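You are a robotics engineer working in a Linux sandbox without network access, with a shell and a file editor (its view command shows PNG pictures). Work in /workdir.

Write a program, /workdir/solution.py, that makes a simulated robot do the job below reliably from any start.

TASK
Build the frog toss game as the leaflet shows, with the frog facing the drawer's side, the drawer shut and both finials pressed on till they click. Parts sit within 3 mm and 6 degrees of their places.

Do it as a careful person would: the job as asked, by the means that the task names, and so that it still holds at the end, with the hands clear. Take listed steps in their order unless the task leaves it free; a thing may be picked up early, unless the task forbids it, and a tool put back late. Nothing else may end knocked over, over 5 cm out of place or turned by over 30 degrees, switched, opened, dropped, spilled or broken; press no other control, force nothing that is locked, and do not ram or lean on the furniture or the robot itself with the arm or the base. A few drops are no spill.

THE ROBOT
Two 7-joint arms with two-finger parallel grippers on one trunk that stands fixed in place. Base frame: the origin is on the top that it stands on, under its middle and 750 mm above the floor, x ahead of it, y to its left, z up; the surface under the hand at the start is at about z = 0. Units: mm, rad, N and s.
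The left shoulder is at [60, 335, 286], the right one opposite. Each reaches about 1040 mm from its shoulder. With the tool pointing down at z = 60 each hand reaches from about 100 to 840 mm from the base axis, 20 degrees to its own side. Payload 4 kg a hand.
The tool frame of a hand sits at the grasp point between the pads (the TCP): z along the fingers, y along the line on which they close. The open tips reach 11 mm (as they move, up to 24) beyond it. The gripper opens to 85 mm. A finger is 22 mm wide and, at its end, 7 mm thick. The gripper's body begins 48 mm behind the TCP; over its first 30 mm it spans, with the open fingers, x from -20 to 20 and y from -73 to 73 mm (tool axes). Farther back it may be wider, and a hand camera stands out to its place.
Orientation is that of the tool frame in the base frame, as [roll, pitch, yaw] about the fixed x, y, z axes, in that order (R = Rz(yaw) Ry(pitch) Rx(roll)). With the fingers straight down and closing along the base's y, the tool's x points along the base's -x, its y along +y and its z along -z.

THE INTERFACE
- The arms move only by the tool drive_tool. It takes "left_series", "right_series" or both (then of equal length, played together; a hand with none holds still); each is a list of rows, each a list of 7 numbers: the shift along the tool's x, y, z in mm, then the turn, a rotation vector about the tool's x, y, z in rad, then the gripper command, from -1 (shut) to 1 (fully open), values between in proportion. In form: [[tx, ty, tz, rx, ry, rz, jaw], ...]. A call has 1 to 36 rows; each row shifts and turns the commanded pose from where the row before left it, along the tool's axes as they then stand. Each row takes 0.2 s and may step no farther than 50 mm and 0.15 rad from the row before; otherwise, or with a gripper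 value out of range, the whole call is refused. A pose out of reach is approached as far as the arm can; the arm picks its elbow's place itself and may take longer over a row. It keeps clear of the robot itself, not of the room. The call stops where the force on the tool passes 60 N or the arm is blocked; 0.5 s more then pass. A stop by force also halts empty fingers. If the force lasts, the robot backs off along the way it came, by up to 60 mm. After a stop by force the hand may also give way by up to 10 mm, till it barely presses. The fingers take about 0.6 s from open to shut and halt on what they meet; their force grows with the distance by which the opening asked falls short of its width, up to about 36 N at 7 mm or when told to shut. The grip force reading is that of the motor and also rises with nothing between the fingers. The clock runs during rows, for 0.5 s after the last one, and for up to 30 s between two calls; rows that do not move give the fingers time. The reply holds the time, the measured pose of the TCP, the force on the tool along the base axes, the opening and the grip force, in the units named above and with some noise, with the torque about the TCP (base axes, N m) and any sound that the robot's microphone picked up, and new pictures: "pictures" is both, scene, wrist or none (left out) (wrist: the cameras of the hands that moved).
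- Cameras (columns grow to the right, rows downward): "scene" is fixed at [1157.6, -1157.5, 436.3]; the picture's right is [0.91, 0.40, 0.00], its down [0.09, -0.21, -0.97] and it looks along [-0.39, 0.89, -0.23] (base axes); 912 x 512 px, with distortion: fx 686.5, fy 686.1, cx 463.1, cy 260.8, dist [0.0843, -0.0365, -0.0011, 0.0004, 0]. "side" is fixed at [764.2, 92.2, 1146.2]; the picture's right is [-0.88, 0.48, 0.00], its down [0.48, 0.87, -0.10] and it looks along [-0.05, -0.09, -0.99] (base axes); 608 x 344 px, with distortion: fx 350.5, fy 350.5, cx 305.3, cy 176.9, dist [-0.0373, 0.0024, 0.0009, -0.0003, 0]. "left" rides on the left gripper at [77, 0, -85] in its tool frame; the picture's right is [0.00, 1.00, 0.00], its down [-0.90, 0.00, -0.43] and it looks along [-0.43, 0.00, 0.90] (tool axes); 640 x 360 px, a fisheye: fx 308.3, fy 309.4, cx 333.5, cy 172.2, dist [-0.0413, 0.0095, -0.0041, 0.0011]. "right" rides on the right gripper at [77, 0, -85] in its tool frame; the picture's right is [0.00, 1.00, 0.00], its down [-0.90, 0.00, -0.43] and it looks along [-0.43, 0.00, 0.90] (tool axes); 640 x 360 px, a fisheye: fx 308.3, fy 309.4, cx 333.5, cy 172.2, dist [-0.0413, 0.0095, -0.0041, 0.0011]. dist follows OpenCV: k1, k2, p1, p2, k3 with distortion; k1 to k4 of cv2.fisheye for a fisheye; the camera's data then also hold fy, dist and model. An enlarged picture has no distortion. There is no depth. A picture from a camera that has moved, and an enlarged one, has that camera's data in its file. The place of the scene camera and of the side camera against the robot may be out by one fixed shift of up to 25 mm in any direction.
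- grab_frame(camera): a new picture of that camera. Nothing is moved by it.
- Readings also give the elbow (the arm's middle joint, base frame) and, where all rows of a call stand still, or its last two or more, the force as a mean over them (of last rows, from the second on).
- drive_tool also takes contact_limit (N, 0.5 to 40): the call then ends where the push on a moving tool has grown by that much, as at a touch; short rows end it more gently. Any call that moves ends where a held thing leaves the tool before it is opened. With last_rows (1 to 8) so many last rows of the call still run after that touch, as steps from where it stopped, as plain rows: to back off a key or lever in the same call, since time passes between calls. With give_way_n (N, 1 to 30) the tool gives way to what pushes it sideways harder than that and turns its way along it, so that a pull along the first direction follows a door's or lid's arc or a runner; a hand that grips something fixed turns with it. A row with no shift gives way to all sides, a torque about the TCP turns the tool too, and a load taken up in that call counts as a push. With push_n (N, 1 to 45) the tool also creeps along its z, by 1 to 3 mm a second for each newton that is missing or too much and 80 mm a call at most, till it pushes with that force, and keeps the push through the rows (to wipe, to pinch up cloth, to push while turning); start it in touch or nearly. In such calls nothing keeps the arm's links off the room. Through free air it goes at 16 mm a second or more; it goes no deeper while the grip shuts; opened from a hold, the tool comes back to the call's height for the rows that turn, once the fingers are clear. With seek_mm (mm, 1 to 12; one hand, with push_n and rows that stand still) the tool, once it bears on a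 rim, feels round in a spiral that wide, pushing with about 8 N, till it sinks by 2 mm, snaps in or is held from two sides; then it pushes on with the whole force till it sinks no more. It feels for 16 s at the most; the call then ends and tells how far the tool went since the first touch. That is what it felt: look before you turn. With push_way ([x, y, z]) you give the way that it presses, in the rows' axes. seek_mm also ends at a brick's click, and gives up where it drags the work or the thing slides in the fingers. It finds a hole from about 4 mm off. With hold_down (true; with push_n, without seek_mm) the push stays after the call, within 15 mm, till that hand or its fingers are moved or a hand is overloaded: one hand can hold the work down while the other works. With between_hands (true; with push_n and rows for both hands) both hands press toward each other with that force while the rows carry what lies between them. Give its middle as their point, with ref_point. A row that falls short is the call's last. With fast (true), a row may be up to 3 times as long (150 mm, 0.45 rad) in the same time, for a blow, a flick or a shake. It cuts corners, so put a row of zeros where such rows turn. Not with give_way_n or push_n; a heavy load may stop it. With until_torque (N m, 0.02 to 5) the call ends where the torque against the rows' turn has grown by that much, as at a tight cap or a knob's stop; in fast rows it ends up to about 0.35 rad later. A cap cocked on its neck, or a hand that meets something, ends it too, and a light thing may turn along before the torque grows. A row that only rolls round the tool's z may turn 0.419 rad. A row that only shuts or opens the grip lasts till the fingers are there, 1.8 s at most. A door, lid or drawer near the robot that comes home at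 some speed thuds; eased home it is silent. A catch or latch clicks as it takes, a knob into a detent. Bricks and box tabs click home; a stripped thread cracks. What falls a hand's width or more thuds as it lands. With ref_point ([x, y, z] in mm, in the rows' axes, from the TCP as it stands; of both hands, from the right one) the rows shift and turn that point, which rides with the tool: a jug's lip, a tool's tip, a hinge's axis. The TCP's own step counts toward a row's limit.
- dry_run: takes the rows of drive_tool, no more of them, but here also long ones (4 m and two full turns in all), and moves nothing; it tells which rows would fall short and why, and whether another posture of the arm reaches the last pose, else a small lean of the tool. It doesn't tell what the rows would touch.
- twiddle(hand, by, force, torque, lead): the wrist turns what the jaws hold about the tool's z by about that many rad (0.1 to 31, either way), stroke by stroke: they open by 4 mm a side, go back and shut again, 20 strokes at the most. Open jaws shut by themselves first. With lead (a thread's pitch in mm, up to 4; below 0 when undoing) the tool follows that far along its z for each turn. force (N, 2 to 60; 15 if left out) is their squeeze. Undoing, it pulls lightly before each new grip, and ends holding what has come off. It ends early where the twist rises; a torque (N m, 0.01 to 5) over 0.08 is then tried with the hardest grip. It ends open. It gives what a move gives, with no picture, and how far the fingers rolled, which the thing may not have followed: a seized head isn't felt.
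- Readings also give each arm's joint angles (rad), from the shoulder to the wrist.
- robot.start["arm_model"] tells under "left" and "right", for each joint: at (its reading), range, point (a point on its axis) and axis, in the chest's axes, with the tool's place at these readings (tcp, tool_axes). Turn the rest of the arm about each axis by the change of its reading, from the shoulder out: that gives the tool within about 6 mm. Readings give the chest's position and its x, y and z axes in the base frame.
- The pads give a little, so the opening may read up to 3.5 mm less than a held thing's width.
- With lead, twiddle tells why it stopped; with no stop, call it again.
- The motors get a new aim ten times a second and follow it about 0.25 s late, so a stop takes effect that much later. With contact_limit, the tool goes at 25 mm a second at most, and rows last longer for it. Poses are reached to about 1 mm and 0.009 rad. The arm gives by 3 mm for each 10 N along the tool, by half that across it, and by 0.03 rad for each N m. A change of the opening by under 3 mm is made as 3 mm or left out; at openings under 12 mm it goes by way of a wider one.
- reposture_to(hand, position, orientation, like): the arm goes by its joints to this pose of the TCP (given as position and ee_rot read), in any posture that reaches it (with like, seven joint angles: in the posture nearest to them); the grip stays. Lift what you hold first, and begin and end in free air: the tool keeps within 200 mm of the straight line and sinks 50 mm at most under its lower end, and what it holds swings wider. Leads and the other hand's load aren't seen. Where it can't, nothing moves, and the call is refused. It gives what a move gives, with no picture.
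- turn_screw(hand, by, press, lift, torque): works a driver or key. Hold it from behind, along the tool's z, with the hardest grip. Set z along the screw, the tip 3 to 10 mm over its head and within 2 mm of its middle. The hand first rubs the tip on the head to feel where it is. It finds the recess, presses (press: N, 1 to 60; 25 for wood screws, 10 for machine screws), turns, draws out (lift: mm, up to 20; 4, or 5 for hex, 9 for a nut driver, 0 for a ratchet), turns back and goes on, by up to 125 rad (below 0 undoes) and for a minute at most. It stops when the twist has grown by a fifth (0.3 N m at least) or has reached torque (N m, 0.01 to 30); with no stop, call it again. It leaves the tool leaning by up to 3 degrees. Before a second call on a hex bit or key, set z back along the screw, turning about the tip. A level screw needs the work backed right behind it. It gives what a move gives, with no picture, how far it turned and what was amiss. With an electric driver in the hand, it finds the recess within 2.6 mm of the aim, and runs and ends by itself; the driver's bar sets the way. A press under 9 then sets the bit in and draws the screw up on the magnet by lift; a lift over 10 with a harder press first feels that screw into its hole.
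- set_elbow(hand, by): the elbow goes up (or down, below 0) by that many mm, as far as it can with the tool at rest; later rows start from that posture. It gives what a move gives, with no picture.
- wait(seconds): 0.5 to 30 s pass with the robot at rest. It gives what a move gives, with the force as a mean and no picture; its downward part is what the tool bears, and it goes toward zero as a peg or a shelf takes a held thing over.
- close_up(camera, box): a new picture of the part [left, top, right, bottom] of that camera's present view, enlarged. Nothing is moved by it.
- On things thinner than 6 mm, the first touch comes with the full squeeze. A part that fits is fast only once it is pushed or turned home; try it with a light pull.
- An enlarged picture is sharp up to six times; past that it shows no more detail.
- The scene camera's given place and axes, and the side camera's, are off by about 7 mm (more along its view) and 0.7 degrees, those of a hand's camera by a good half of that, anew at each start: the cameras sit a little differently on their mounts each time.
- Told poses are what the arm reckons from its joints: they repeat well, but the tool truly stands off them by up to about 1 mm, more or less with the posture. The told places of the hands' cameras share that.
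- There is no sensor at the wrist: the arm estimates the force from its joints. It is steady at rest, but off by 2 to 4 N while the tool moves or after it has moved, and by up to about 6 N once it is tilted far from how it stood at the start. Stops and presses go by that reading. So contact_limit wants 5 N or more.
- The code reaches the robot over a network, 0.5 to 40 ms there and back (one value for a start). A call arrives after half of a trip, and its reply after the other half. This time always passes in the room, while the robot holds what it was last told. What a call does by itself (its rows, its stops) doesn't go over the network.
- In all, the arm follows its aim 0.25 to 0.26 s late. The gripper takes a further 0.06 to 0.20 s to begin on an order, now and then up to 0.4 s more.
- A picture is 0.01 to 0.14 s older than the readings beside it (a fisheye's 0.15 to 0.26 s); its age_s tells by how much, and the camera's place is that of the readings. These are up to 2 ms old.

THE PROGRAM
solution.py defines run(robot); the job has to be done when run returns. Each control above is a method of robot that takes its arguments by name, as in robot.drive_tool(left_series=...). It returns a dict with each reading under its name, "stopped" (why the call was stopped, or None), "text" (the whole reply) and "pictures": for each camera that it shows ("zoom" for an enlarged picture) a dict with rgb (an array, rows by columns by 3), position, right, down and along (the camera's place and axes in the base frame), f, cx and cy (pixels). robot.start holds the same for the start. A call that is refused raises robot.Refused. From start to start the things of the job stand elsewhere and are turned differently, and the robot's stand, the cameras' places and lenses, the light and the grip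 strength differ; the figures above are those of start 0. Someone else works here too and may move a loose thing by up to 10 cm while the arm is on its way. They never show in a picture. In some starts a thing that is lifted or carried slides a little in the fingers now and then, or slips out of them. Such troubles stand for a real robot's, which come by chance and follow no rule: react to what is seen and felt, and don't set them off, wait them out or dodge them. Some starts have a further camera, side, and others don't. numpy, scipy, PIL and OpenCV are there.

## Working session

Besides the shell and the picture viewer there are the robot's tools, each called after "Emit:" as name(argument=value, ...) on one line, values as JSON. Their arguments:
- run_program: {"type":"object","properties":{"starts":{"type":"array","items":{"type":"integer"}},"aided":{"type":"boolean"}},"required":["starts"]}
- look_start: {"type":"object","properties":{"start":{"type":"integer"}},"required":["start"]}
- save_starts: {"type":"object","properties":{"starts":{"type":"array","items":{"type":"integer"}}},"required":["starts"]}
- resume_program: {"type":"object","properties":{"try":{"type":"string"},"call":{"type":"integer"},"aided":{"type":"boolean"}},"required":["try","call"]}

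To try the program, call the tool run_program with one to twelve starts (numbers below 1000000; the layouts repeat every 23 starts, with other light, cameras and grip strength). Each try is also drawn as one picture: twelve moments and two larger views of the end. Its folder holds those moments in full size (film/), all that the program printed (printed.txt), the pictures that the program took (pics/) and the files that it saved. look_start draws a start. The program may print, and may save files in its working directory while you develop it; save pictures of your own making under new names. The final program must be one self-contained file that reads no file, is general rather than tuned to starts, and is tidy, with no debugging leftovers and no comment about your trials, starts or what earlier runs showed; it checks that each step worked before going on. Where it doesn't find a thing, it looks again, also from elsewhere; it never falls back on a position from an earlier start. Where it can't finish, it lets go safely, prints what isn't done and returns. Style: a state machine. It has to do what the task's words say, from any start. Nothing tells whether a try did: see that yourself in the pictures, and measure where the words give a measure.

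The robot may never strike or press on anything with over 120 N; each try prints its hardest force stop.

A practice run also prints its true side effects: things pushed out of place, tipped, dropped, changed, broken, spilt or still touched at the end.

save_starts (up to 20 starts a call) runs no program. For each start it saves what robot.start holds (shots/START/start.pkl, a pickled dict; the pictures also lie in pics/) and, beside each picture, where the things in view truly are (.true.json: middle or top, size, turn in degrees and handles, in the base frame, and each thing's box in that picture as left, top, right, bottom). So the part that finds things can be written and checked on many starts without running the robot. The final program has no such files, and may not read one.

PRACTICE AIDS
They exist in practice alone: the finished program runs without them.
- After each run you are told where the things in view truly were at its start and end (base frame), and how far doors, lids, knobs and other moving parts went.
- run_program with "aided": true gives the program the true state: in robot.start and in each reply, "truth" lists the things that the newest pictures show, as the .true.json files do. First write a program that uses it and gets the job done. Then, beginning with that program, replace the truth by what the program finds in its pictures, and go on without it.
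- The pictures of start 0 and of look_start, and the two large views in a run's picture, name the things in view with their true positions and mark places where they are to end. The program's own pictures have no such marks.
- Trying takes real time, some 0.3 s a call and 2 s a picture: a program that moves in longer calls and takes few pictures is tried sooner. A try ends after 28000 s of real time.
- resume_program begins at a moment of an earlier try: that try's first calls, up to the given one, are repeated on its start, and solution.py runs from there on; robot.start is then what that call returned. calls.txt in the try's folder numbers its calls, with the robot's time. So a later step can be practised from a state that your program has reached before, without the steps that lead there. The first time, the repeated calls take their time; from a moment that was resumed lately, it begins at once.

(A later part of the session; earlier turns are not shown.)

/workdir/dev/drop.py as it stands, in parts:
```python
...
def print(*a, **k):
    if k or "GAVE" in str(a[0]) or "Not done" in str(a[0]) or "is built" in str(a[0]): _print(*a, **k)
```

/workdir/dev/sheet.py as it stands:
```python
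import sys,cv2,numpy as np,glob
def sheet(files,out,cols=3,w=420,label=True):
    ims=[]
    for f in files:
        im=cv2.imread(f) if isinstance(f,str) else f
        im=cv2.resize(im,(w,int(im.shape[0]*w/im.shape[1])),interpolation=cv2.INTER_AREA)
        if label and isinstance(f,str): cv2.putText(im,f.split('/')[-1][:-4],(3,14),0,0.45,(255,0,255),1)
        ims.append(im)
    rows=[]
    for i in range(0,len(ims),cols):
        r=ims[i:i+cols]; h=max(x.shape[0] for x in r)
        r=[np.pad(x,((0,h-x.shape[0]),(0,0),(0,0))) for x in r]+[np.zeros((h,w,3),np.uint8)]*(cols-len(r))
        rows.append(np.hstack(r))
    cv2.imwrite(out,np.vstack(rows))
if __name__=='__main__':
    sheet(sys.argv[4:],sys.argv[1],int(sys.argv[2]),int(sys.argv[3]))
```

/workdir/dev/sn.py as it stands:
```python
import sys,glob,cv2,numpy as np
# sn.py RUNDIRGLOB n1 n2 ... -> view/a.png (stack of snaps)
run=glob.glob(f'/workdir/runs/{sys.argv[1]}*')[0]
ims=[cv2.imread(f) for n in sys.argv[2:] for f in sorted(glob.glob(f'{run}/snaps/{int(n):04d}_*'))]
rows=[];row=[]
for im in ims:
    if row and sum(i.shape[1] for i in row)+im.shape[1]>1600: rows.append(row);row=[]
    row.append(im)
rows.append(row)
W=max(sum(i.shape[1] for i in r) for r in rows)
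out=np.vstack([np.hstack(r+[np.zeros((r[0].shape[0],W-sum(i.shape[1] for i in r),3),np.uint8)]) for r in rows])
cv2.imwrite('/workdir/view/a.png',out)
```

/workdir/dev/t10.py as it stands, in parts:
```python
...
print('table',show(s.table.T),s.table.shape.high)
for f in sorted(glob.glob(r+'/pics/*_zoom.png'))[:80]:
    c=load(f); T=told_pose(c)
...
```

View /workdir/view/a.png

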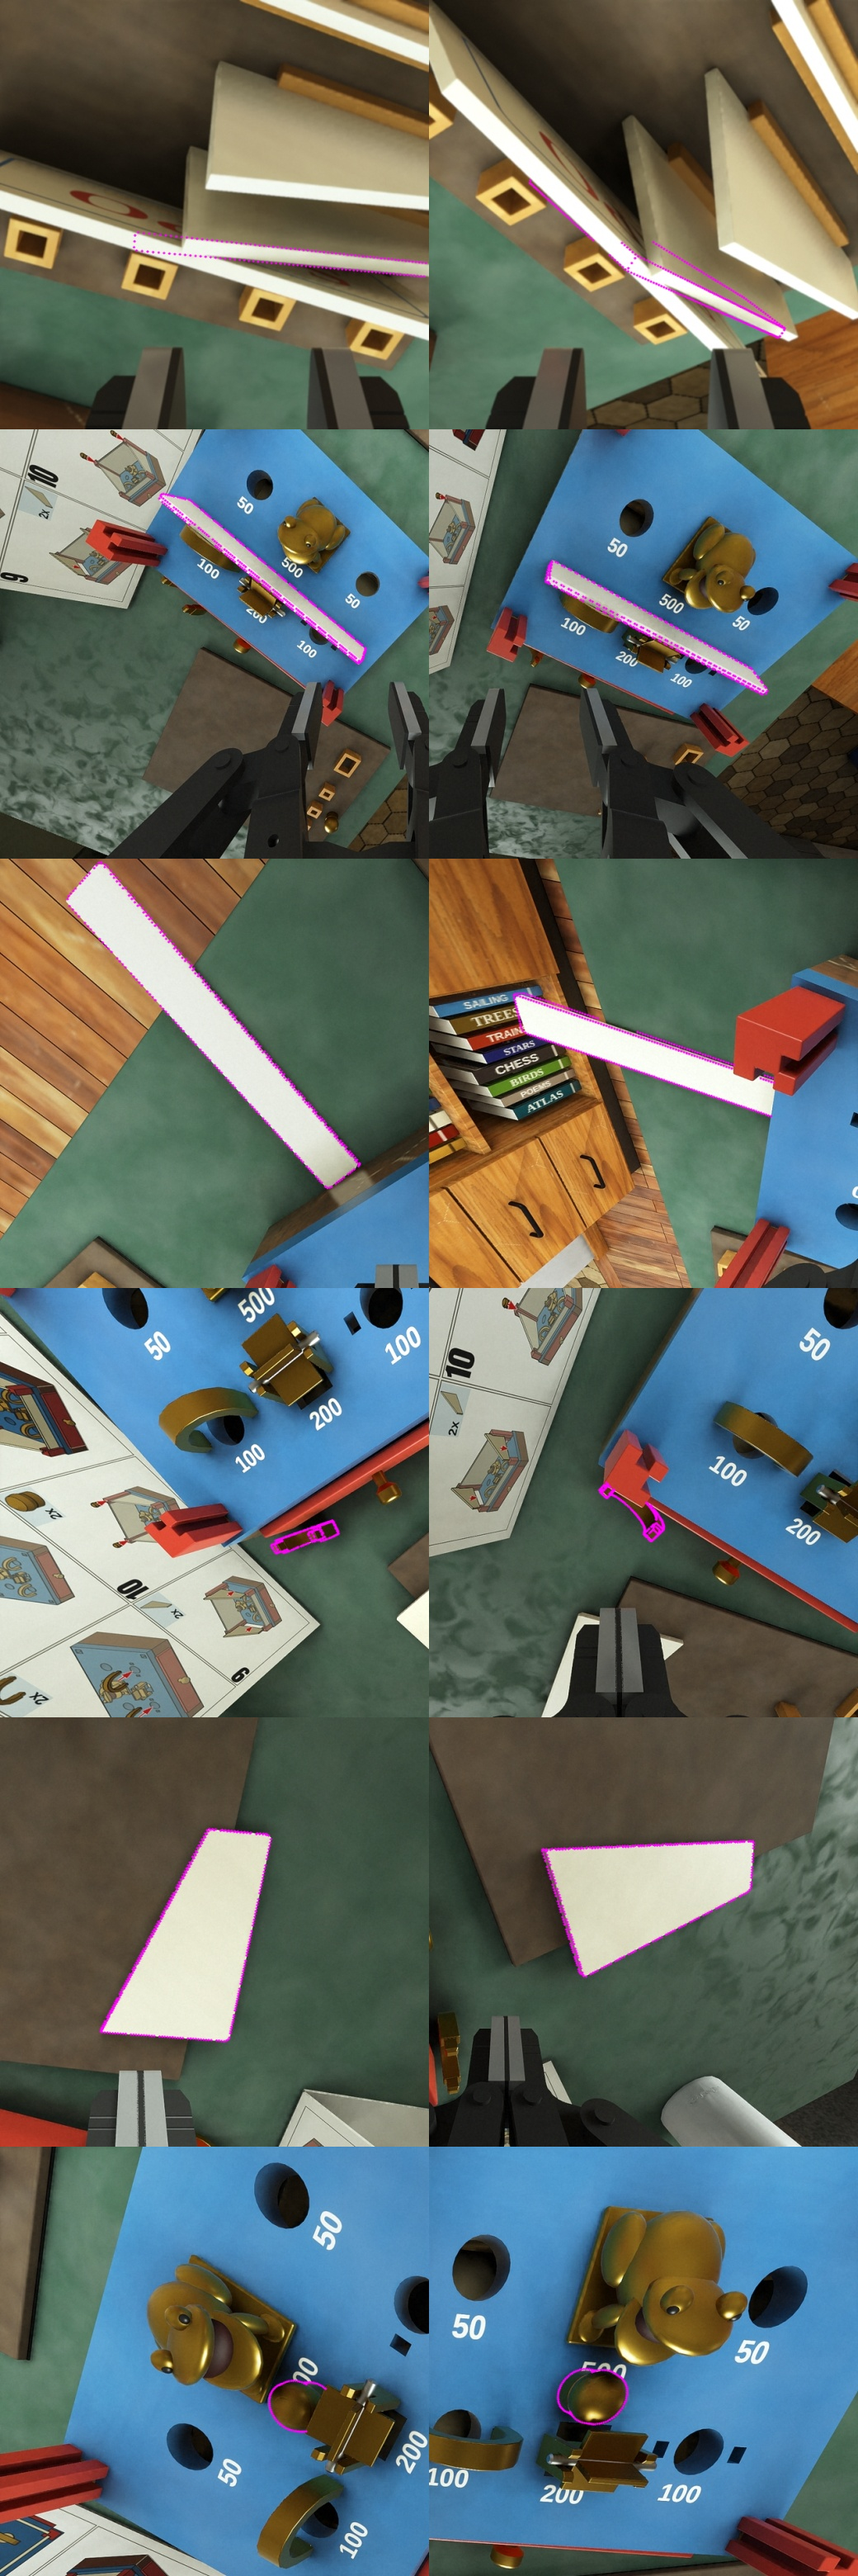

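```bash
cd /workdir && ls runs/029_start61/snaps | awk -F_ '$1>700 && $1<1200' | tr '\n' ' '; python3 dev/sn.py 029_start61 874; python3 - <<'E'
import cv2,glob,numpy as np
a=cv2.imread('/workdir/view/a.png'); b=cv2.imread(sorted(glob.glob('/workdir/runs/027_start46/snaps/*inspect*'))[-1])
b=b[:, :1560]
W=max(a.shape[1],b.shape[1]); pad=lambda i:np.hstack([i,np.zeros((i.shape[0],W-i.shape[1],3),np.uint8)])
cv2.imwrite('/workdir/view/a.png',np.vstack([pad(a),pad(b)]))
E
sed -n 1,120p src/30_vision.py
```

```text
0702_found.jpg 0707_standoff.jpg 0718_grip.jpg 0721_grip.jpg 0726_grip.jpg 0731_check.jpg 0734_standoff.jpg 0770_found.jpg 0777_standoff.jpg 0802_standoff.jpg 0813_grip.jpg 0816_grip.jpg 0821_grip.jpg 0826_check.jpg 0829_standoff.jpg 0874_found.jpg 0949_standoff.jpg 0971_standoff.jpg 0984_grip.jpg 0988_grip.jpg 1004_grip.jpg 1007_grip.jpg 1011_grip.jpg 1017_check.jpg 1020_standoff.jpg 1066_found.jpg 1069_standoff.jpg 1080_grip.jpg 1083_grip.jpg 1087_grip.jpg 1090_grip.jpg 1094_grip.jpg 1100_check.jpg 1103_standoff.jpg 1149_found.jpg 

# --------------------------------------------------------------------------------------
# Pictures, and the matching of shapes to their edges
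# --------------------------------------------------------------------------------------

def ramp(x, zero, one):
    return np.clip((x - zero) / (one - zero), 0, 1)


def colour_table():
    """For 64 levels of red, green and blue: how well they match each colour. 0.5 is "may be"."""
    r, g, b = np.meshgrid(*[np.arange(2, 256, 4, dtype=np.float32)] * 3, indexing="ij")
    reddish, bluish, light = np.log((r + 8) / (g + 8)), np.log((b + 8) / (g + 8)), np.maximum(np.maximum(r, g), b)
    hue = reddish + 0.42 * bluish
    dim, glare = 0.5 * ramp(light, 45, 22), 0.5 * ramp(r, 165, 215) * ramp(reddish, -0.2, -0.1)
    warm = ramp(reddish, -0.08, 0.0) * ramp(hue, 0.42, 0.25)
    table = np.ones(r.shape + (10,), np.float32)
    table[..., GREEN] = ramp(reddish, -0.03, -0.11) * ramp(bluish, 0.1, 0.02) * ramp(bluish, -0.48, -0.33) * (1 - 2 * glare)
    table[..., BROWN] = warm * ramp(bluish, -0.46, -0.32) * ramp(hue, 0.25, 0.15) * ramp(light, 175, 135)
    table[..., BRASS] = np.maximum(ramp(bluish, -0.3, -0.62) * ramp(hue, 0.3, 0.15), np.maximum(dim, glare))
    table[..., WOOD] = np.maximum(warm * ramp(bluish, -0.2, -0.34) * ramp(bluish, -1.15, -0.8) * ramp(light, 40, 75), glare)
    table[..., RED] = np.maximum(ramp(hue, 0.2, 0.42), 0.6 * dim)
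    table[..., WHITE] = ramp(reddish, -0.11, -0.05) * ramp(reddish, 0.3, 0.18) * ramp(bluish, -0.55, -0.36) * ramp(light, 85, 140)
    table[..., BLUE] = ramp(reddish, -0.06, -0.2) * ramp(bluish, 0.0, 0.1)
    table[..., WALNUT] = np.maximum(ramp(reddish, -0.05, 0.05) * ramp(light, 150, 110), 2 * dim)
    table[..., DARK] = np.maximum(ramp(light, 110, 60), 0.5)
    return table


COLOUR_TABLE = colour_table()
CONFUSABLE = np.eye(10, dtype=bool)     # [a, b]: a thing of colour b may look like colour a
CONFUSABLE[:, UNKNOWN] = True
CONFUSABLE[BRASS, [WOOD, WALNUT, DARK]] = CONFUSABLE[WOOD, [BRASS, WHITE, WALNUT]] = True
CONFUSABLE[WHITE, [WOOD, BROWN]] = CONFUSABLE[WALNUT, [BROWN, WOOD, BRASS, RED, DARK]] = True
CONFUSABLE[BROWN, [WALNUT, WOOD, WHITE, DARK]] = CONFUSABLE[RED, WALNUT] = True


def matches(rgb, colour):
    level = rgb.astype(np.uint8) >> 2
    return COLOUR_TABLE[level[..., 0], level[..., 1], level[..., 2], colour]


class Lens:
    """The projection of a camera or of an enlarged picture."""

    def __init__(self, picture):
        self.f = np.array([picture["f"], picture.get("fy", picture["f"])])
        self.centre = np.array([picture["cx"], picture["cy"]])
        self.model, self.k = picture.get("model"), picture.get("dist")
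        self.size = np.array(picture["rgb"].shape[1::-1])

    def project(self, points):
        x, z, k = points[..., :2], points[..., 2:], self.k
        if self.model == "fisheye":
            r = np.linalg.norm(x, axis=-1, keepdims=True) + 1e-9
            t = np.arctan2(r, z)
            x = x / r * t * (1 + k[0] * t ** 2 + k[1] * t ** 4 + k[2] * t ** 6 + k[3] * t ** 8)
            return np.where(t < 0.97, x * self.f + self.centre, -1e4)
        return np.where(z > 1, np.clip(x / np.maximum(z, 1) * self.f + self.centre, -1e4, 1e4), -1e4)

    def rays(self, pixels):
        x, k = (pixels - self.centre) / self.f, self.k
        if self.model != "fisheye":
            return unit(np.concatenate([x, np.ones_like(x[..., :1])], -1))
        r = t = np.linalg.norm(x, axis=-1, keepdims=True)
        for _ in range(4):
            t = r / (1 + k[0] * t ** 2 + k[1] * t ** 4 + k[2] * t ** 6 + k[3] * t ** 8)
        return np.concatenate([unit(x) * np.sin(t), np.cos(t)], -1)

    def inside(self, pixels, margin=2):
        return ((pixels >= margin) & (pixels <= self.size - 1 - margin)).all(-1)


def told_pose(picture):
    axes = np.array([picture["right"], picture["down"], picture["along"]], float).T
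    return pose(Rotation.from_matrix(axes).as_matrix(), picture["position"])


class Joint:
    """A pose that a fit may adjust: along and about its own axes, within the given spreads."""

    def __init__(self, T, spread_mm, spread_degrees):
        self.reset(T)
        self.spread = np.r_[np.broadcast_to(spread_mm, 3), np.radians(np.broadcast_to(spread_degrees, 3))]

    def reset(self, T):
        self.T, self.rest = T.copy(), T.copy()

    @property
    def offset(self):
        change = inv(self.rest) @ self.T
        return np.r_[change[:3, 3], rotvec(change)]

    def adjust(self, step):
        self.T = self.T @ pose(rotation(step[3:]), step[:3])


def chain_pose(chain):
    """Multiplies a chain of joints and fixed poses; also gives each joint's own pose in the base frame."""
    T, joints = np.eye(4), []
    for link in chain:
        T = T @ (link.T if isinstance(link, Joint) else link)
        if isinstance(link, Joint):
            joints.append((link, T))
    return T, joints


class View:
    """A picture, the chain of poses that leads to its camera, and the robot's own parts in it."""

    def __init__(self, picture, chain, robot_parts=()):
        self.lens, self.rgb, self.chain = Lens(picture), picture["rgb"], chain
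        self.robot_parts = list(robot_parts)
        self.smooth = cv2.GaussianBlur(self.rgb, (0, 0), 0.8)

    @property
    def T(self):
        return chain_pose(self.chain)[0]
```

View /workdir/view/a.png

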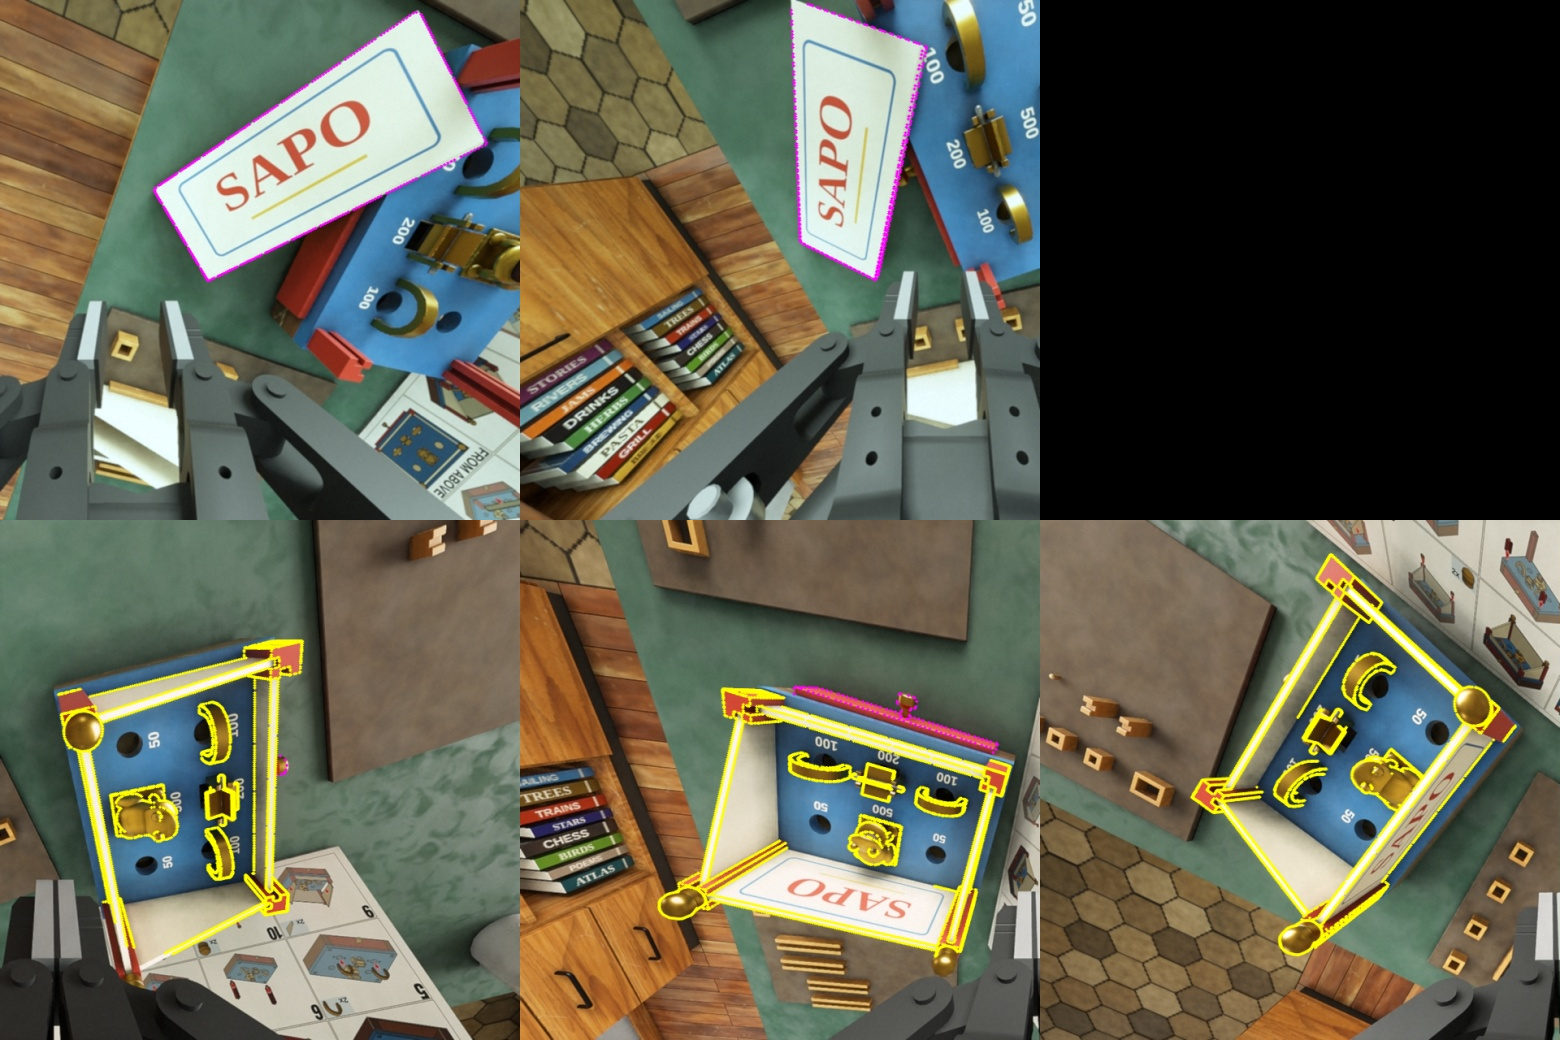

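```bash
cd /workdir && grep -n "#15[5-7][0-9]\]" runs/029_start47/log.txt | grep -v resettle | cut -c1-170 | head -20; sed -n '1555,1570p' runs/029_start47/calls.txt | cut -c1-150; ls runs/029_start47/pics | wc -l;  ls runs/029_start47/pics | tail -3
```

```text
1281:[2135.4 #1558] identify [650. -23.  22.] 3 front rail 10 0.77 [685.28 -11.49   5.45] head -7.3 tilt 95.1
1282:[2135.4 #1558] STATE choose front rail
1283:[2135.4 #1558] STATE plan_step front rail
1284:[2135.4 #1558] plan None inf 0 0
1285:[2135.4 #1558] plan ('left', 'front rail', array([-60.,   0.,  15.]), np.int64(30), 39, 46, 'lean', 5, 45) 26.16 6 2
1286:[2135.4 #1558] plan None inf 498 274
1287:[2135.4 #1558] plan ('left', 'front rail', array([-60.,   0.,  15.]), np.int64(30), 39, 46, 'lean', 5, 45) 29.51 4 2
1288:[2135.4 #1558] plan ('right', 'front rail', array([30.,  0., 22.]), np.int64(6), 23, 23, 'lean', 48, 20) 5.18 410 39
1289:[2135.4 #1558] STATE approach front rail
1291:[2157.6 #1565] elbow raised left 15 [-17. -34.  -4.] [-1.68  0.81 -0.56]
1293:[2161.1 #1567] standoff front rail 0.96 [ 1.79 -0.05  0.58] 0.5
1294:[2161.1 #1567] STATE grasp front rail
1295:[2167.7 #1571] grasp True 0.0 30 [ 0.19 -0.04 -0.56] [-0.6 -0.8 -0.8]
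1297:[2172.1 #1574] SETBACK the fingers missed the front rail
1298:[2172.1 #1574] STATE look_again front rail
1555 2131.6 s close_up
1556 2131.6 s dry_run
1557 2135.4 s drive_tool
1558 2135.4 s close_up
1559 2147.8 s dry_run
1560 2151.6 s drive_tool
1561 2151.8 s dry_run
1562 2153.7 s drive_tool
1563 2154.9 s drive_tool
1564 2156.2 s drive_tool
1565 2157.6 s set_elbow
1566 2161.1 s drive_tool
1567 2161.2 s close_up
1568 2162.1 s drive_tool
1569 2164.9 s drive_tool
1570 2166.0 s drive_tool
1740
991_zoom.png
996_zoom.json
996_zoom.png
```

```bash
cd /workdir && sed -n 120,261p src/30_vision.py
```

```text
    def project(self, points):
        return self.lens.project(apply(inv(self.T), points))

    def sample(self, pixels, image=None):
        image = self.smooth if image is None else image
        grid = pixels.reshape(len(pixels), -1, 2).astype(np.float32)
        values = cv2.remap(image, grid, None, cv2.INTER_LINEAR, borderMode=cv2.BORDER_REPLICATE)
        return values.reshape(pixels.shape[:-1] + image.shape[2:]).astype(np.float32)


class Edges:
    """The edges of a body that one view should show, and where the picture has edges near them."""

    STEPS = 41

    def __init__(self, view, body, chain, others, reach, most=260, outline_only=False):
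        self.view, self.chain, self.count = view, chain, 0
        camera, shape, T = view.T, body.shape, chain_pose(chain)[0]
        eye = apply(inv(T), camera[:3, 3])
        facing = (shape.faces * (eye - shape.marks)[:, None]).sum(-1) > 0
        index = np.flatnonzero(np.where(shape.sharp, facing.any(1), facing[:, 0] != facing[:, 1]))
        index = index[view.lens.inside(view.project(apply(T, shape.marks[index])), 4)]
        index = index[np.linspace(0, len(index) - 1, min(len(index), 3 * most)).astype(int)]
        if not len(index):
            return
        to = apply(T, shape.marks[index]) - camera[:3, 3]
        depth, ray = np.linalg.norm(to, axis=1), unit(to)
        along = shape.tangents[index] @ T[:3, :3].T
        across = np.cross(along, ray)
        upright = np.linalg.norm(across, axis=1) > 0.25
        across = unit(across)
        pixel = depth / view.lens.f[0]
        aside = np.maximum(0.45, 1.2 * pixel)[:, None] * across
        scene = [Body(shape, T)] + [b for b in others if b is not body] + view.robot_parts
        hits = cast(camera[:3, 3], unit(np.vstack([to, to - aside, to + aside])), scene)
        distance, which, colour, normal = (h.reshape(3, len(index), *h.shape[1:]) for h in hits)
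        own = which[1:] == 0
        outline = own[0] != own[1]
        crease = own.all(0) & (((normal[1] * normal[2]).sum(1) < 0.6) | (colour[1] != colour[2])
                               | (np.abs(distance[1] - distance[2]) > 6 + 8 * pixel))
        covered = (~own & (distance[1:] < depth - 1)).any(0)
        wanted = outline | (crease & ((colour[1] != colour[2]) | (not outline_only)))
        keep = np.flatnonzero(upright & wanted & ~covered & (distance[0] > depth - 0.6))
        keep = keep[np.linspace(0, len(keep) - 1, min(len(keep), most)).astype(int)]
        if len(keep) < 4:
            return
        self.count, self.index, self.marks = len(keep), index[keep], shape.marks[index[keep]]
        self.depth, self.pixel, self.colours = depth[keep], pixel[keep], colour[1:, keep]
        self.own, self.across = own[:, keep], across[keep] @ camera[:3, :3]
        self.search(to[keep] @ camera[:3, :3], along[keep] @ camera[:3, :3], reach)

    def search(self, points, along, reach):
        """Finds the three best edges on a line across each point."""
        step = np.maximum(2 * reach / (self.STEPS - 1), 0.6 * self.pixel)
        t = (np.arange(self.STEPS) - self.STEPS // 2) * step[:, None]
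        line = points[:, None] + t[..., None] * self.across[:, None]
        strip = np.maximum(self.pixel, step / 2)[:, None, None] * along[:, None]
        pixels = [self.view.lens.project(line + k * strip) for k in (-1.2, 0, 1.2)]
        rgb = sum(self.view.sample(p) for p in pixels) / 3
        change = rgb[:, 2:] - rgb[:, :-2]
        tint = change - change.mean(-1, keepdims=True)
        strength = np.sqrt((change ** 2).mean(-1) + 3 * (tint ** 2).mean(-1))
        strength *= self.view.lens.inside(pixels[1])[:, 1:-1]
        a, b, c = strength[:, :-2], strength[:, 1:-1], strength[:, 2:]
        place = t[:, 2:-2] + step[:, None] * np.clip((a - c) / (2 * (a - 2 * b + c) - 1e-9), -0.5, 0.5)
        contrast = b / (25 + rgb[:, 2:-2].mean(-1))
        worth = np.where((b > a) & (b >= c), contrast ** 2 / (contrast ** 2 + 0.06 ** 2), 0) * self.plausible(rgb)
        worth *= np.sqrt(contrast / (contrast.max(1, keepdims=True) + 1e-9))
        worth *= np.abs(place) < reach + 2 * step[:, None]
        best = np.argsort(-worth, axis=1)[:, :3]
        self.places, self.worth = np.take_along_axis(place, best, 1), np.take_along_axis(worth, best, 1)

    def plausible(self, rgb):
        """For each place on the lines: whether the colours on its two sides are as expected."""
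        index, result = np.arange(2, self.STEPS - 2), 1.0
        for side, step in enumerate((-3, 3)):
            own, here, there = self.own[side, :, None], self.colours[side, :, None], self.colours[1 - side, :, None]
            match = matches(rgb[:, np.clip(index + step, 0, self.STEPS - 1)], np.where(own, here, there))
            alike = CONFUSABLE[there, here] | (there == DARK)
            result = result * np.where(own, 0.15 + 0.85 * ramp(match, 0, 0.5), 1 - 0.8 * ramp(match, 0.5, 1) * ~alike)
        return result

    def measure(self, tolerance):
        """For each point: its place in the base frame, how far it is off its edge, and a weight."""
        camera = self.view.T
        points = apply(chain_pose(self.chain)[0], self.marks)
        local = apply(inv(camera), points)
        now = (local * self.across).sum(1) * self.depth / np.linalg.norm(local, axis=1)
        off = now[:, None] - self.places
        pull = self.worth * np.exp(-0.5 * (off / np.maximum(tolerance, 0.8 * self.pixel)[:, None]) ** 2)
        total = pull.sum(1)
        return points, self.across @ camera[:3, :3].T, (pull * off).sum(1) / (total + 1e-9), total / (total + 0.15)


def normal_equations(edge_sets, joints, tolerance):
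    """Rows and right-hand side of the least-squares step for the joints."""
    column = {id(j): 6 * k for k, j in enumerate(joints)}
    rows, offs = [], []
    for edges in edge_sets:
        points, across, off, weight = edges.measure(tolerance)
        J = np.zeros((edges.count, 6 * len(joints)))
        for sign, chain in ((1, edges.chain), (-1, edges.view.chain)):
            for joint, T in chain_pose(chain)[1]:
                if id(joint) in column:
                    k = column[id(joint)]
                    J[:, k:k + 3] += sign * across @ T[:3, :3]
                    J[:, k + 3:k + 6] += sign * np.cross(points - T[:3, 3], across) @ T[:3, :3]
        noise = np.hypot(0.5 * tolerance + 0.1, 0.7 * edges.pixel) * np.sqrt(1 + edges.count / 60)
        scale = np.sqrt(weight) / noise
        rows.append(J * scale[:, None])
        offs.append(off * scale)
    rows.append(np.diag(np.concatenate([1 / j.spread for j in joints])))
    offs.append(np.concatenate([j.offset / j.spread for j in joints]))
    return np.vstack(rows), np.concatenate(offs)


def fit(views, targets, joints, others=(), reaches=(4.0, 2.0, 1.0), **options):
    """Adjusts the joints till the targets' edges lie on those in the pictures.

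    Each target is a body and the chain that gives its pose. Returns, for each target, the share of
    its expected edges that were found.
    """
    edge_sets = []
    for reach in reaches:
        scene = [b for b, _ in targets] + [b for b in others if all(b is not t for t, _ in targets)]
        for body, chain in targets:
            body.T = chain_pose(chain)[0]
        edge_sets = [Edges(view, body, chain, scene, reach, **options) for view in views for body, chain in targets]
        edge_sets = [e for e in edge_sets if e.count]
        for tolerance in np.array([0.7, 0.5, 0.35, 0.25, 0.25]) * reach:
            if joints:
                J, off = normal_equations(edge_sets, joints, tolerance)
                step = np.linalg.solve(J.T @ J, -J.T @ off)
                for k, joint in enumerate(joints):
                    joint.adjust(step[6 * k:6 * k + 6])
    shares = []
    for body, chain in targets:
        body.T = chain_pose(chain)[0]
        found = np.concatenate([np.zeros(3)] + [e.measure(0.4)[3] for e in edge_sets if e.chain is chain])
        shares.append(float(found.mean()) / 0.87)
    return shares
```

```bash
cd /workdir && python3 - <<'E'
import cv2,glob,numpy as np,json,os
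r='runs/029_start47'
snap=cv2.imread(r+'/snaps/1567_standoff.jpg')
# find the picture that matches the snap
best=[]
for f in glob.glob(r+'/pics/*_zoom.png'):
    n=int(os.path.basename(f).split('_')[0])
    if 1300<n<2300:
        im=cv2.imread(f); s=cv2.resize(snap,(64,64),interpolation=cv2.INTER_AREA).astype(float); i=cv2.resize(im,(64,64),interpolation=cv2.INTER_AREA)
        best.append((np.abs(s-i).mean(),n,im.shape))
best.sort(); print(best[:2])
n=best[0][1]
fs=sorted([(int(os.path.basename(f).split('_')[0]),f) for f in glob.glob(r+'/pics/*_zoom.png')])
k=[a for a,_ in fs].index(n)
ims=[cv2.imread(f) for _,f in fs[k-1:k+1]]
print([f for _,f in fs[k-3:k+1]])
cv2.imwrite('view/a.png',np.hstack([cv2.resize(i,(760,760)) for i in ims]))
E
```

```text
[(np.float64(0.7706705729166666), 1638, (640, 640, 3)), (np.float64(42.002604166666664), 1588, (640, 640, 3))]
['runs/029_start47/pics/1622_zoom.png', 'runs/029_start47/pics/1626_zoom.png', 'runs/029_start47/pics/1629_zoom.png', 'runs/029_start47/pics/1638_zoom.png']
```

View /workdir/view/a.png

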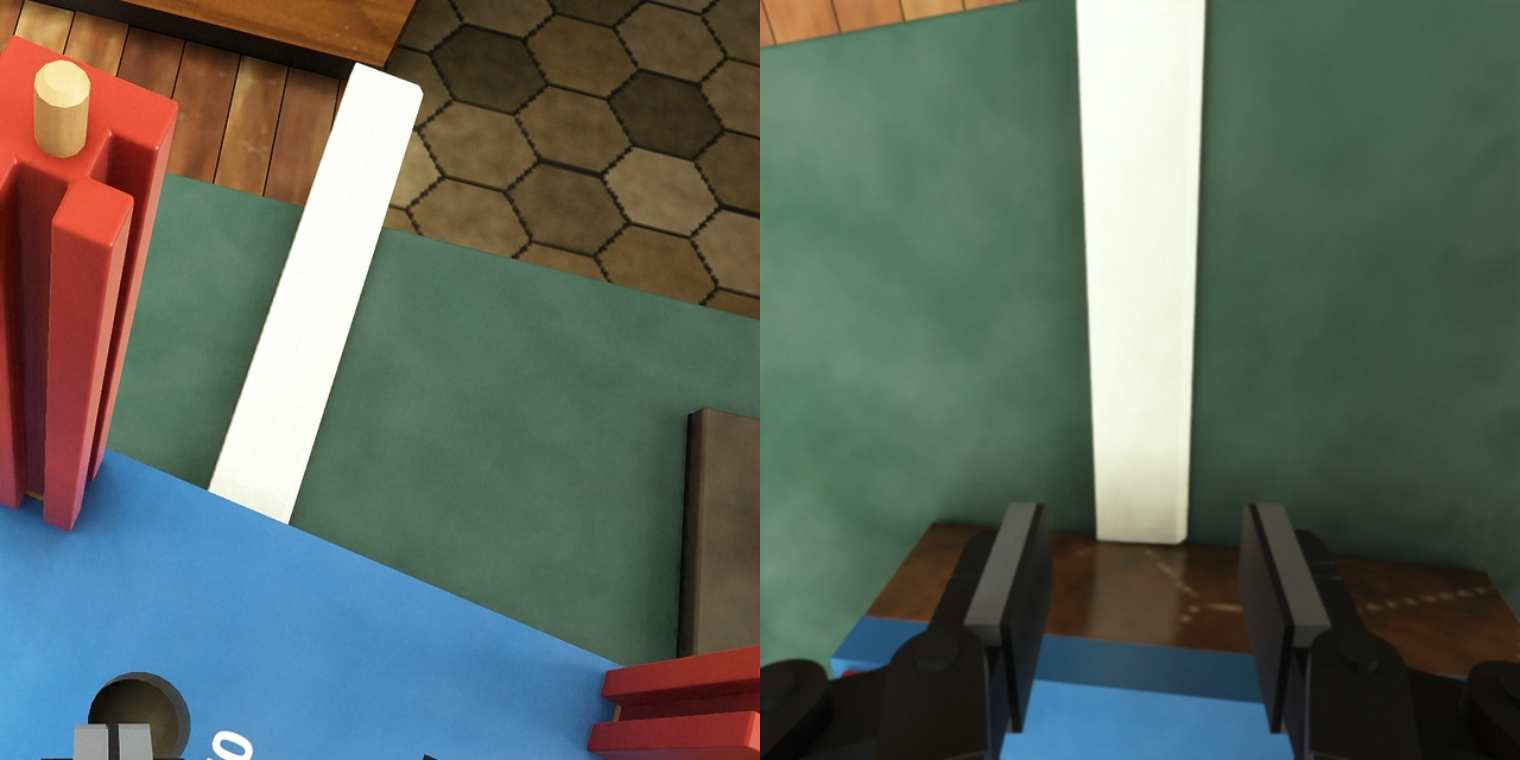

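```bash
cd /workdir && cat runs/029_start47/pics/1638_zoom.json | cut -c1-600; echo; cat dev/dv.py | head -30; grep -c close_up runs/029_start47/calls.txt; ls runs/029_start47/pics/*_zoom.png | wc -l; grep -n "def \|^class " src/10_geometry.py | tr '\n' ';' | cut -c1-1800; for s in 47 53 61; do grep -E "identify .* (back board|front rail|side fence)|look again (back|front|side)" runs/029_start$s/log.txt | awk '{k=$0} / 0\.[6-9][0-9]? \[| 1\.[0-9]+ \[/{print}' | cut -c1-130 | sed "s/^/$s /"; done
```

```text
{"position": [695.3, -43.9, 180.5], "right": [-0.132, -0.9874, -0.0882], "down": [-0.8989, 0.0817, 0.4307], "along": [-0.418, 0.1361, -0.8982], "f": 516.6, "cx": 323.9, "cy": 376.4, "age_s": 0.215}

import sys,glob,json,os,time,pickle,re
sys.path.insert(0,'/workdir/dev')
import numpy as np, cv2
np.set_printoptions(precision=2,suppress=True,linewidth=170)
def log(*a): print('   LOG',*a)
for _f in sorted(glob.glob('/workdir/src/*.py')):
    exec(compile(open(_f).read(),_f,'exec'),globals())
from sheet import sheet
def load(f):
    f=f.replace('.png','').replace('.json','')
    c=json.load(open(f+'.json'))
    for k in ('position','right','down','along','dist'):
        if k in c: c[k]=np.array(c[k],float)
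    c['rgb']=cv2.imread(f+'.png')[...,::-1].copy(); c['name']=f
    return c
def last(): return sorted(glob.glob('/workdir/runs/*'))[-1]
def run_dir(n): return glob.glob(f'/workdir/runs/{n:03d}_*')[0]
def draw(view,bodies,others=(),scale=1,col=(255,0,255),crop=None,size=None):
    im=view.rgb[...,::-1].copy(); o=np.zeros(2); 
    if crop is not None:
        uv=view.project(np.vstack([b.vertices for b in bodies])); lo=uv.min(0); hi=uv.max(0); c=(lo+hi)/2; r=(hi-lo).max()/2*crop
        o=c-r; scale=size/(2*r)
        im=cv2.warpAffine(im,np.array([[scale,0,-o[0]*scale],[0,scale,-o[1]*scale]]),(size,size))
    elif scale!=1: im=cv2.warpAffine(im,np.array([[scale,0,0],[0,scale,0.]]),(int(im.shape[1]*scale),int(im.shape[0]*scale)))
    for b in bodies:
        e=Edges(view,b,[b.T],list(bodies)+list(others),1.0,most=900)
        if not e.count: continue
        for p in (view.project(apply(b.T,e.marks))-o)*scale: cv2.circle(im,(int(round(p[0]*4)),int(round(p[1]*4))),4,col,-1,cv2.LINE_AA,2)
    return im
def hand_views(run,nums,mount,wobble=(0.5,0.08)):
421
421
10:def unit(v):;15:def pose(R=None, p=(0, 0, 0)):;23:def shift(x=0.0, y=0.0, z=0.0):;27:def rotation(vector):;31:def turn(axis, degrees):;35:def rotvec(R):;39:def inv(T):;43:def apply(T, points):;47:def moved(T, vector):;52:def heading(T):;56:def angle(a, b):;60:def apart(A, B):;65:def between(A, B, share):;70:def aligning(a, b):;78:class Solid:;81:    def __init__(self, points, colour, smooth=False):;98:def corners(x, y, z):;104:def box(x, y, z, colour, at=np.eye(4)):;108:def peg(x, y, bottom, top, chamfer, colour, at=np.eye(4)):;115:def lathe(profile, colour, at=np.eye(4), sides=24):;122:def ellipsoid(radii, colour, at=np.eye(4), count=70):;129:class Shape:;132:    def __init__(self, solids, spacing=1.2):;152:    def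 clearance(self, points, reach=25.0):;164:    def grid(self, spacing, margin=0.0):;170:class Body:;173:    def __init__(self, shape, T, name=""):;178:    def middle(self):;182:    def vertices(self):;186:def cast(origin, rays, bodies):;
47 [1510.2 #1113] identify [515. 265.  74.] 3 back board 10 0.67 [542.28 290.95 106.76] head -6.3 tilt 154.0
47 [1517.1 #1119] identify [515. 265.  74.] 5 back board 7 0.69 [543.33 290.04 106.4 ] head -6.8 tilt 154.4
47 [1544.1 #1155] identify [559. 323.  66.] 3 side fence 7 0.75 [605.77 317.56  11.07] head -5.5 tilt 2.0
47 [1559.0 #1182] identify [543. 279.  62.] 5 side fence 10 0.66 [583.82 247.39  28.07] head 4.4 tilt 36.0
47 [1975.6 #1430] identify [437. -30.  90.] 3 front rail 2 0.68 [437.92 -36.61 100.61] head 170.3 tilt 165.1
47 [1981.4 #1438] identify [437. -30.  90.] 5 front rail 1 0.68 [437.9  -36.33 100.2 ] head 170.3 tilt 165.5
47 [2009.2 #1454] look again front rail 0.61 [15.17 13.31]
47 [2030.7 #1470] look again front rail 0.66 [1.91 0.54]
47 [2052.0 #1486] look again front rail 0.74 [28.47 28.83]
47 [2095.1 #1518] look again front rail 0.73 [16.59  3.49]
47 [2135.4 #1558] identify [650. -23.  22.] 3 front rail 10 0.77 [685.28 -11.49   5.45] head -7.3 tilt 95.1
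47 [2186.5 #1585] look again front rail 0.8 [6.62 6.87]
47 [2353.1 #1697] identify [605. 277.  70.] 3 side fence 11 0.85 [600.68 274.62   8.72] head -5.6 tilt 9.0
47 [2450.7 #1765] identify [ 376. -298.   38.] 3 side fence 1 0.91 [ 333.04 -297.44   12.48] head -87.1 tilt 90.0
47 [2496.8 #1784] look again side fence 0.91 [13.63 12.38]
53 [1733.0 #1101] look again back board 0.86 [1.78 3.42]
53 [1827.9 #1164] identify [615. 331.  70.] 3 side fence 2 0.68 [615.97 325.19   8.44] head -2.9 tilt 7.8
53 [1836.8 #1170] identify [615. 331.  70.] 5 side fence 2 0.68 [616.13 325.12   8.22] head -3.0 tilt 7.9
53 [1845.5 #1179] identify [603. 333.  78.] 3 front rail 9 0.79 [603.02 366.39  66.51] head 47.9 tilt 90.2
53 [1868.8 #1195] look again front rail 0.71 [28.35  3.24]
53 [1889.7 #1211] look again front rail 0.67 [30.92  0.41]
53 [1910.8 #1227] look again front rail 0.6 [27.88  1.35]
53 [1931.9 #1243] look again front rail 0.61 [28.33  1.18]
53 [1952.6 #1259] look again front rail 0.6 [28.3   1.79]
53 [1993.9 #1291] look again front rail 0.62 [27.79  0.09]
53 [2015.4 #1307] look again front rail 0.67 [28.21  0.48]
53 [2181.1 #1432] look again side fence 0.85 [29.83  0.37]
53 [2227.7 #1449] look again side fence 0.79 [29.99  0.44]
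53 [2268.9 #1466] look again side fence 0.8 [30.07  0.14]
53 [2318.1 #1482] look again side fence 0.81 [29.72  0.63]
53 [2364.1 #1499] look again side fence 0.78 [29.78  0.51]
53 [2404.7 #1515] look again side fence 0.81 [30.46  0.45]
53 [2446.8 #1532] look again side fence 0.78 [29.57  0.54]
53 [2490.5 #1551] look again side fence 0.79 [29.16  2.99]
53 [2577.1 #1603] identify [574. -39.  88.] 3 side fence 10 0.87 [584.6  -17.07  97.35] head -100.3 tilt 21.7
61 [1220.3 #874] identify [530.  12.  70.] 3 back board 1 0.88 [586.14  29.82  30.78] head -78.8 tilt 74.1
61 [1527.8 #968] look again front rail 0.85 [10.65  0.34]
61 [1654.3 #1058] identify [295. 247.  70.] 3 side fence 1 0.65 [336.83 251.23  12.43] head 42.0 tilt 3.5
61 [1661.5 #1066] identify [295. 247.  70.] 5 side fence 1 0.76 [337.64 252.43   8.95] head 42.1 tilt 0.1
61 [1763.9 #1149] identify [276.  16.  64.] 3 side fence 1 0.94 [310.99   1.47   3.84] head 47.7 tilt 82.0
```

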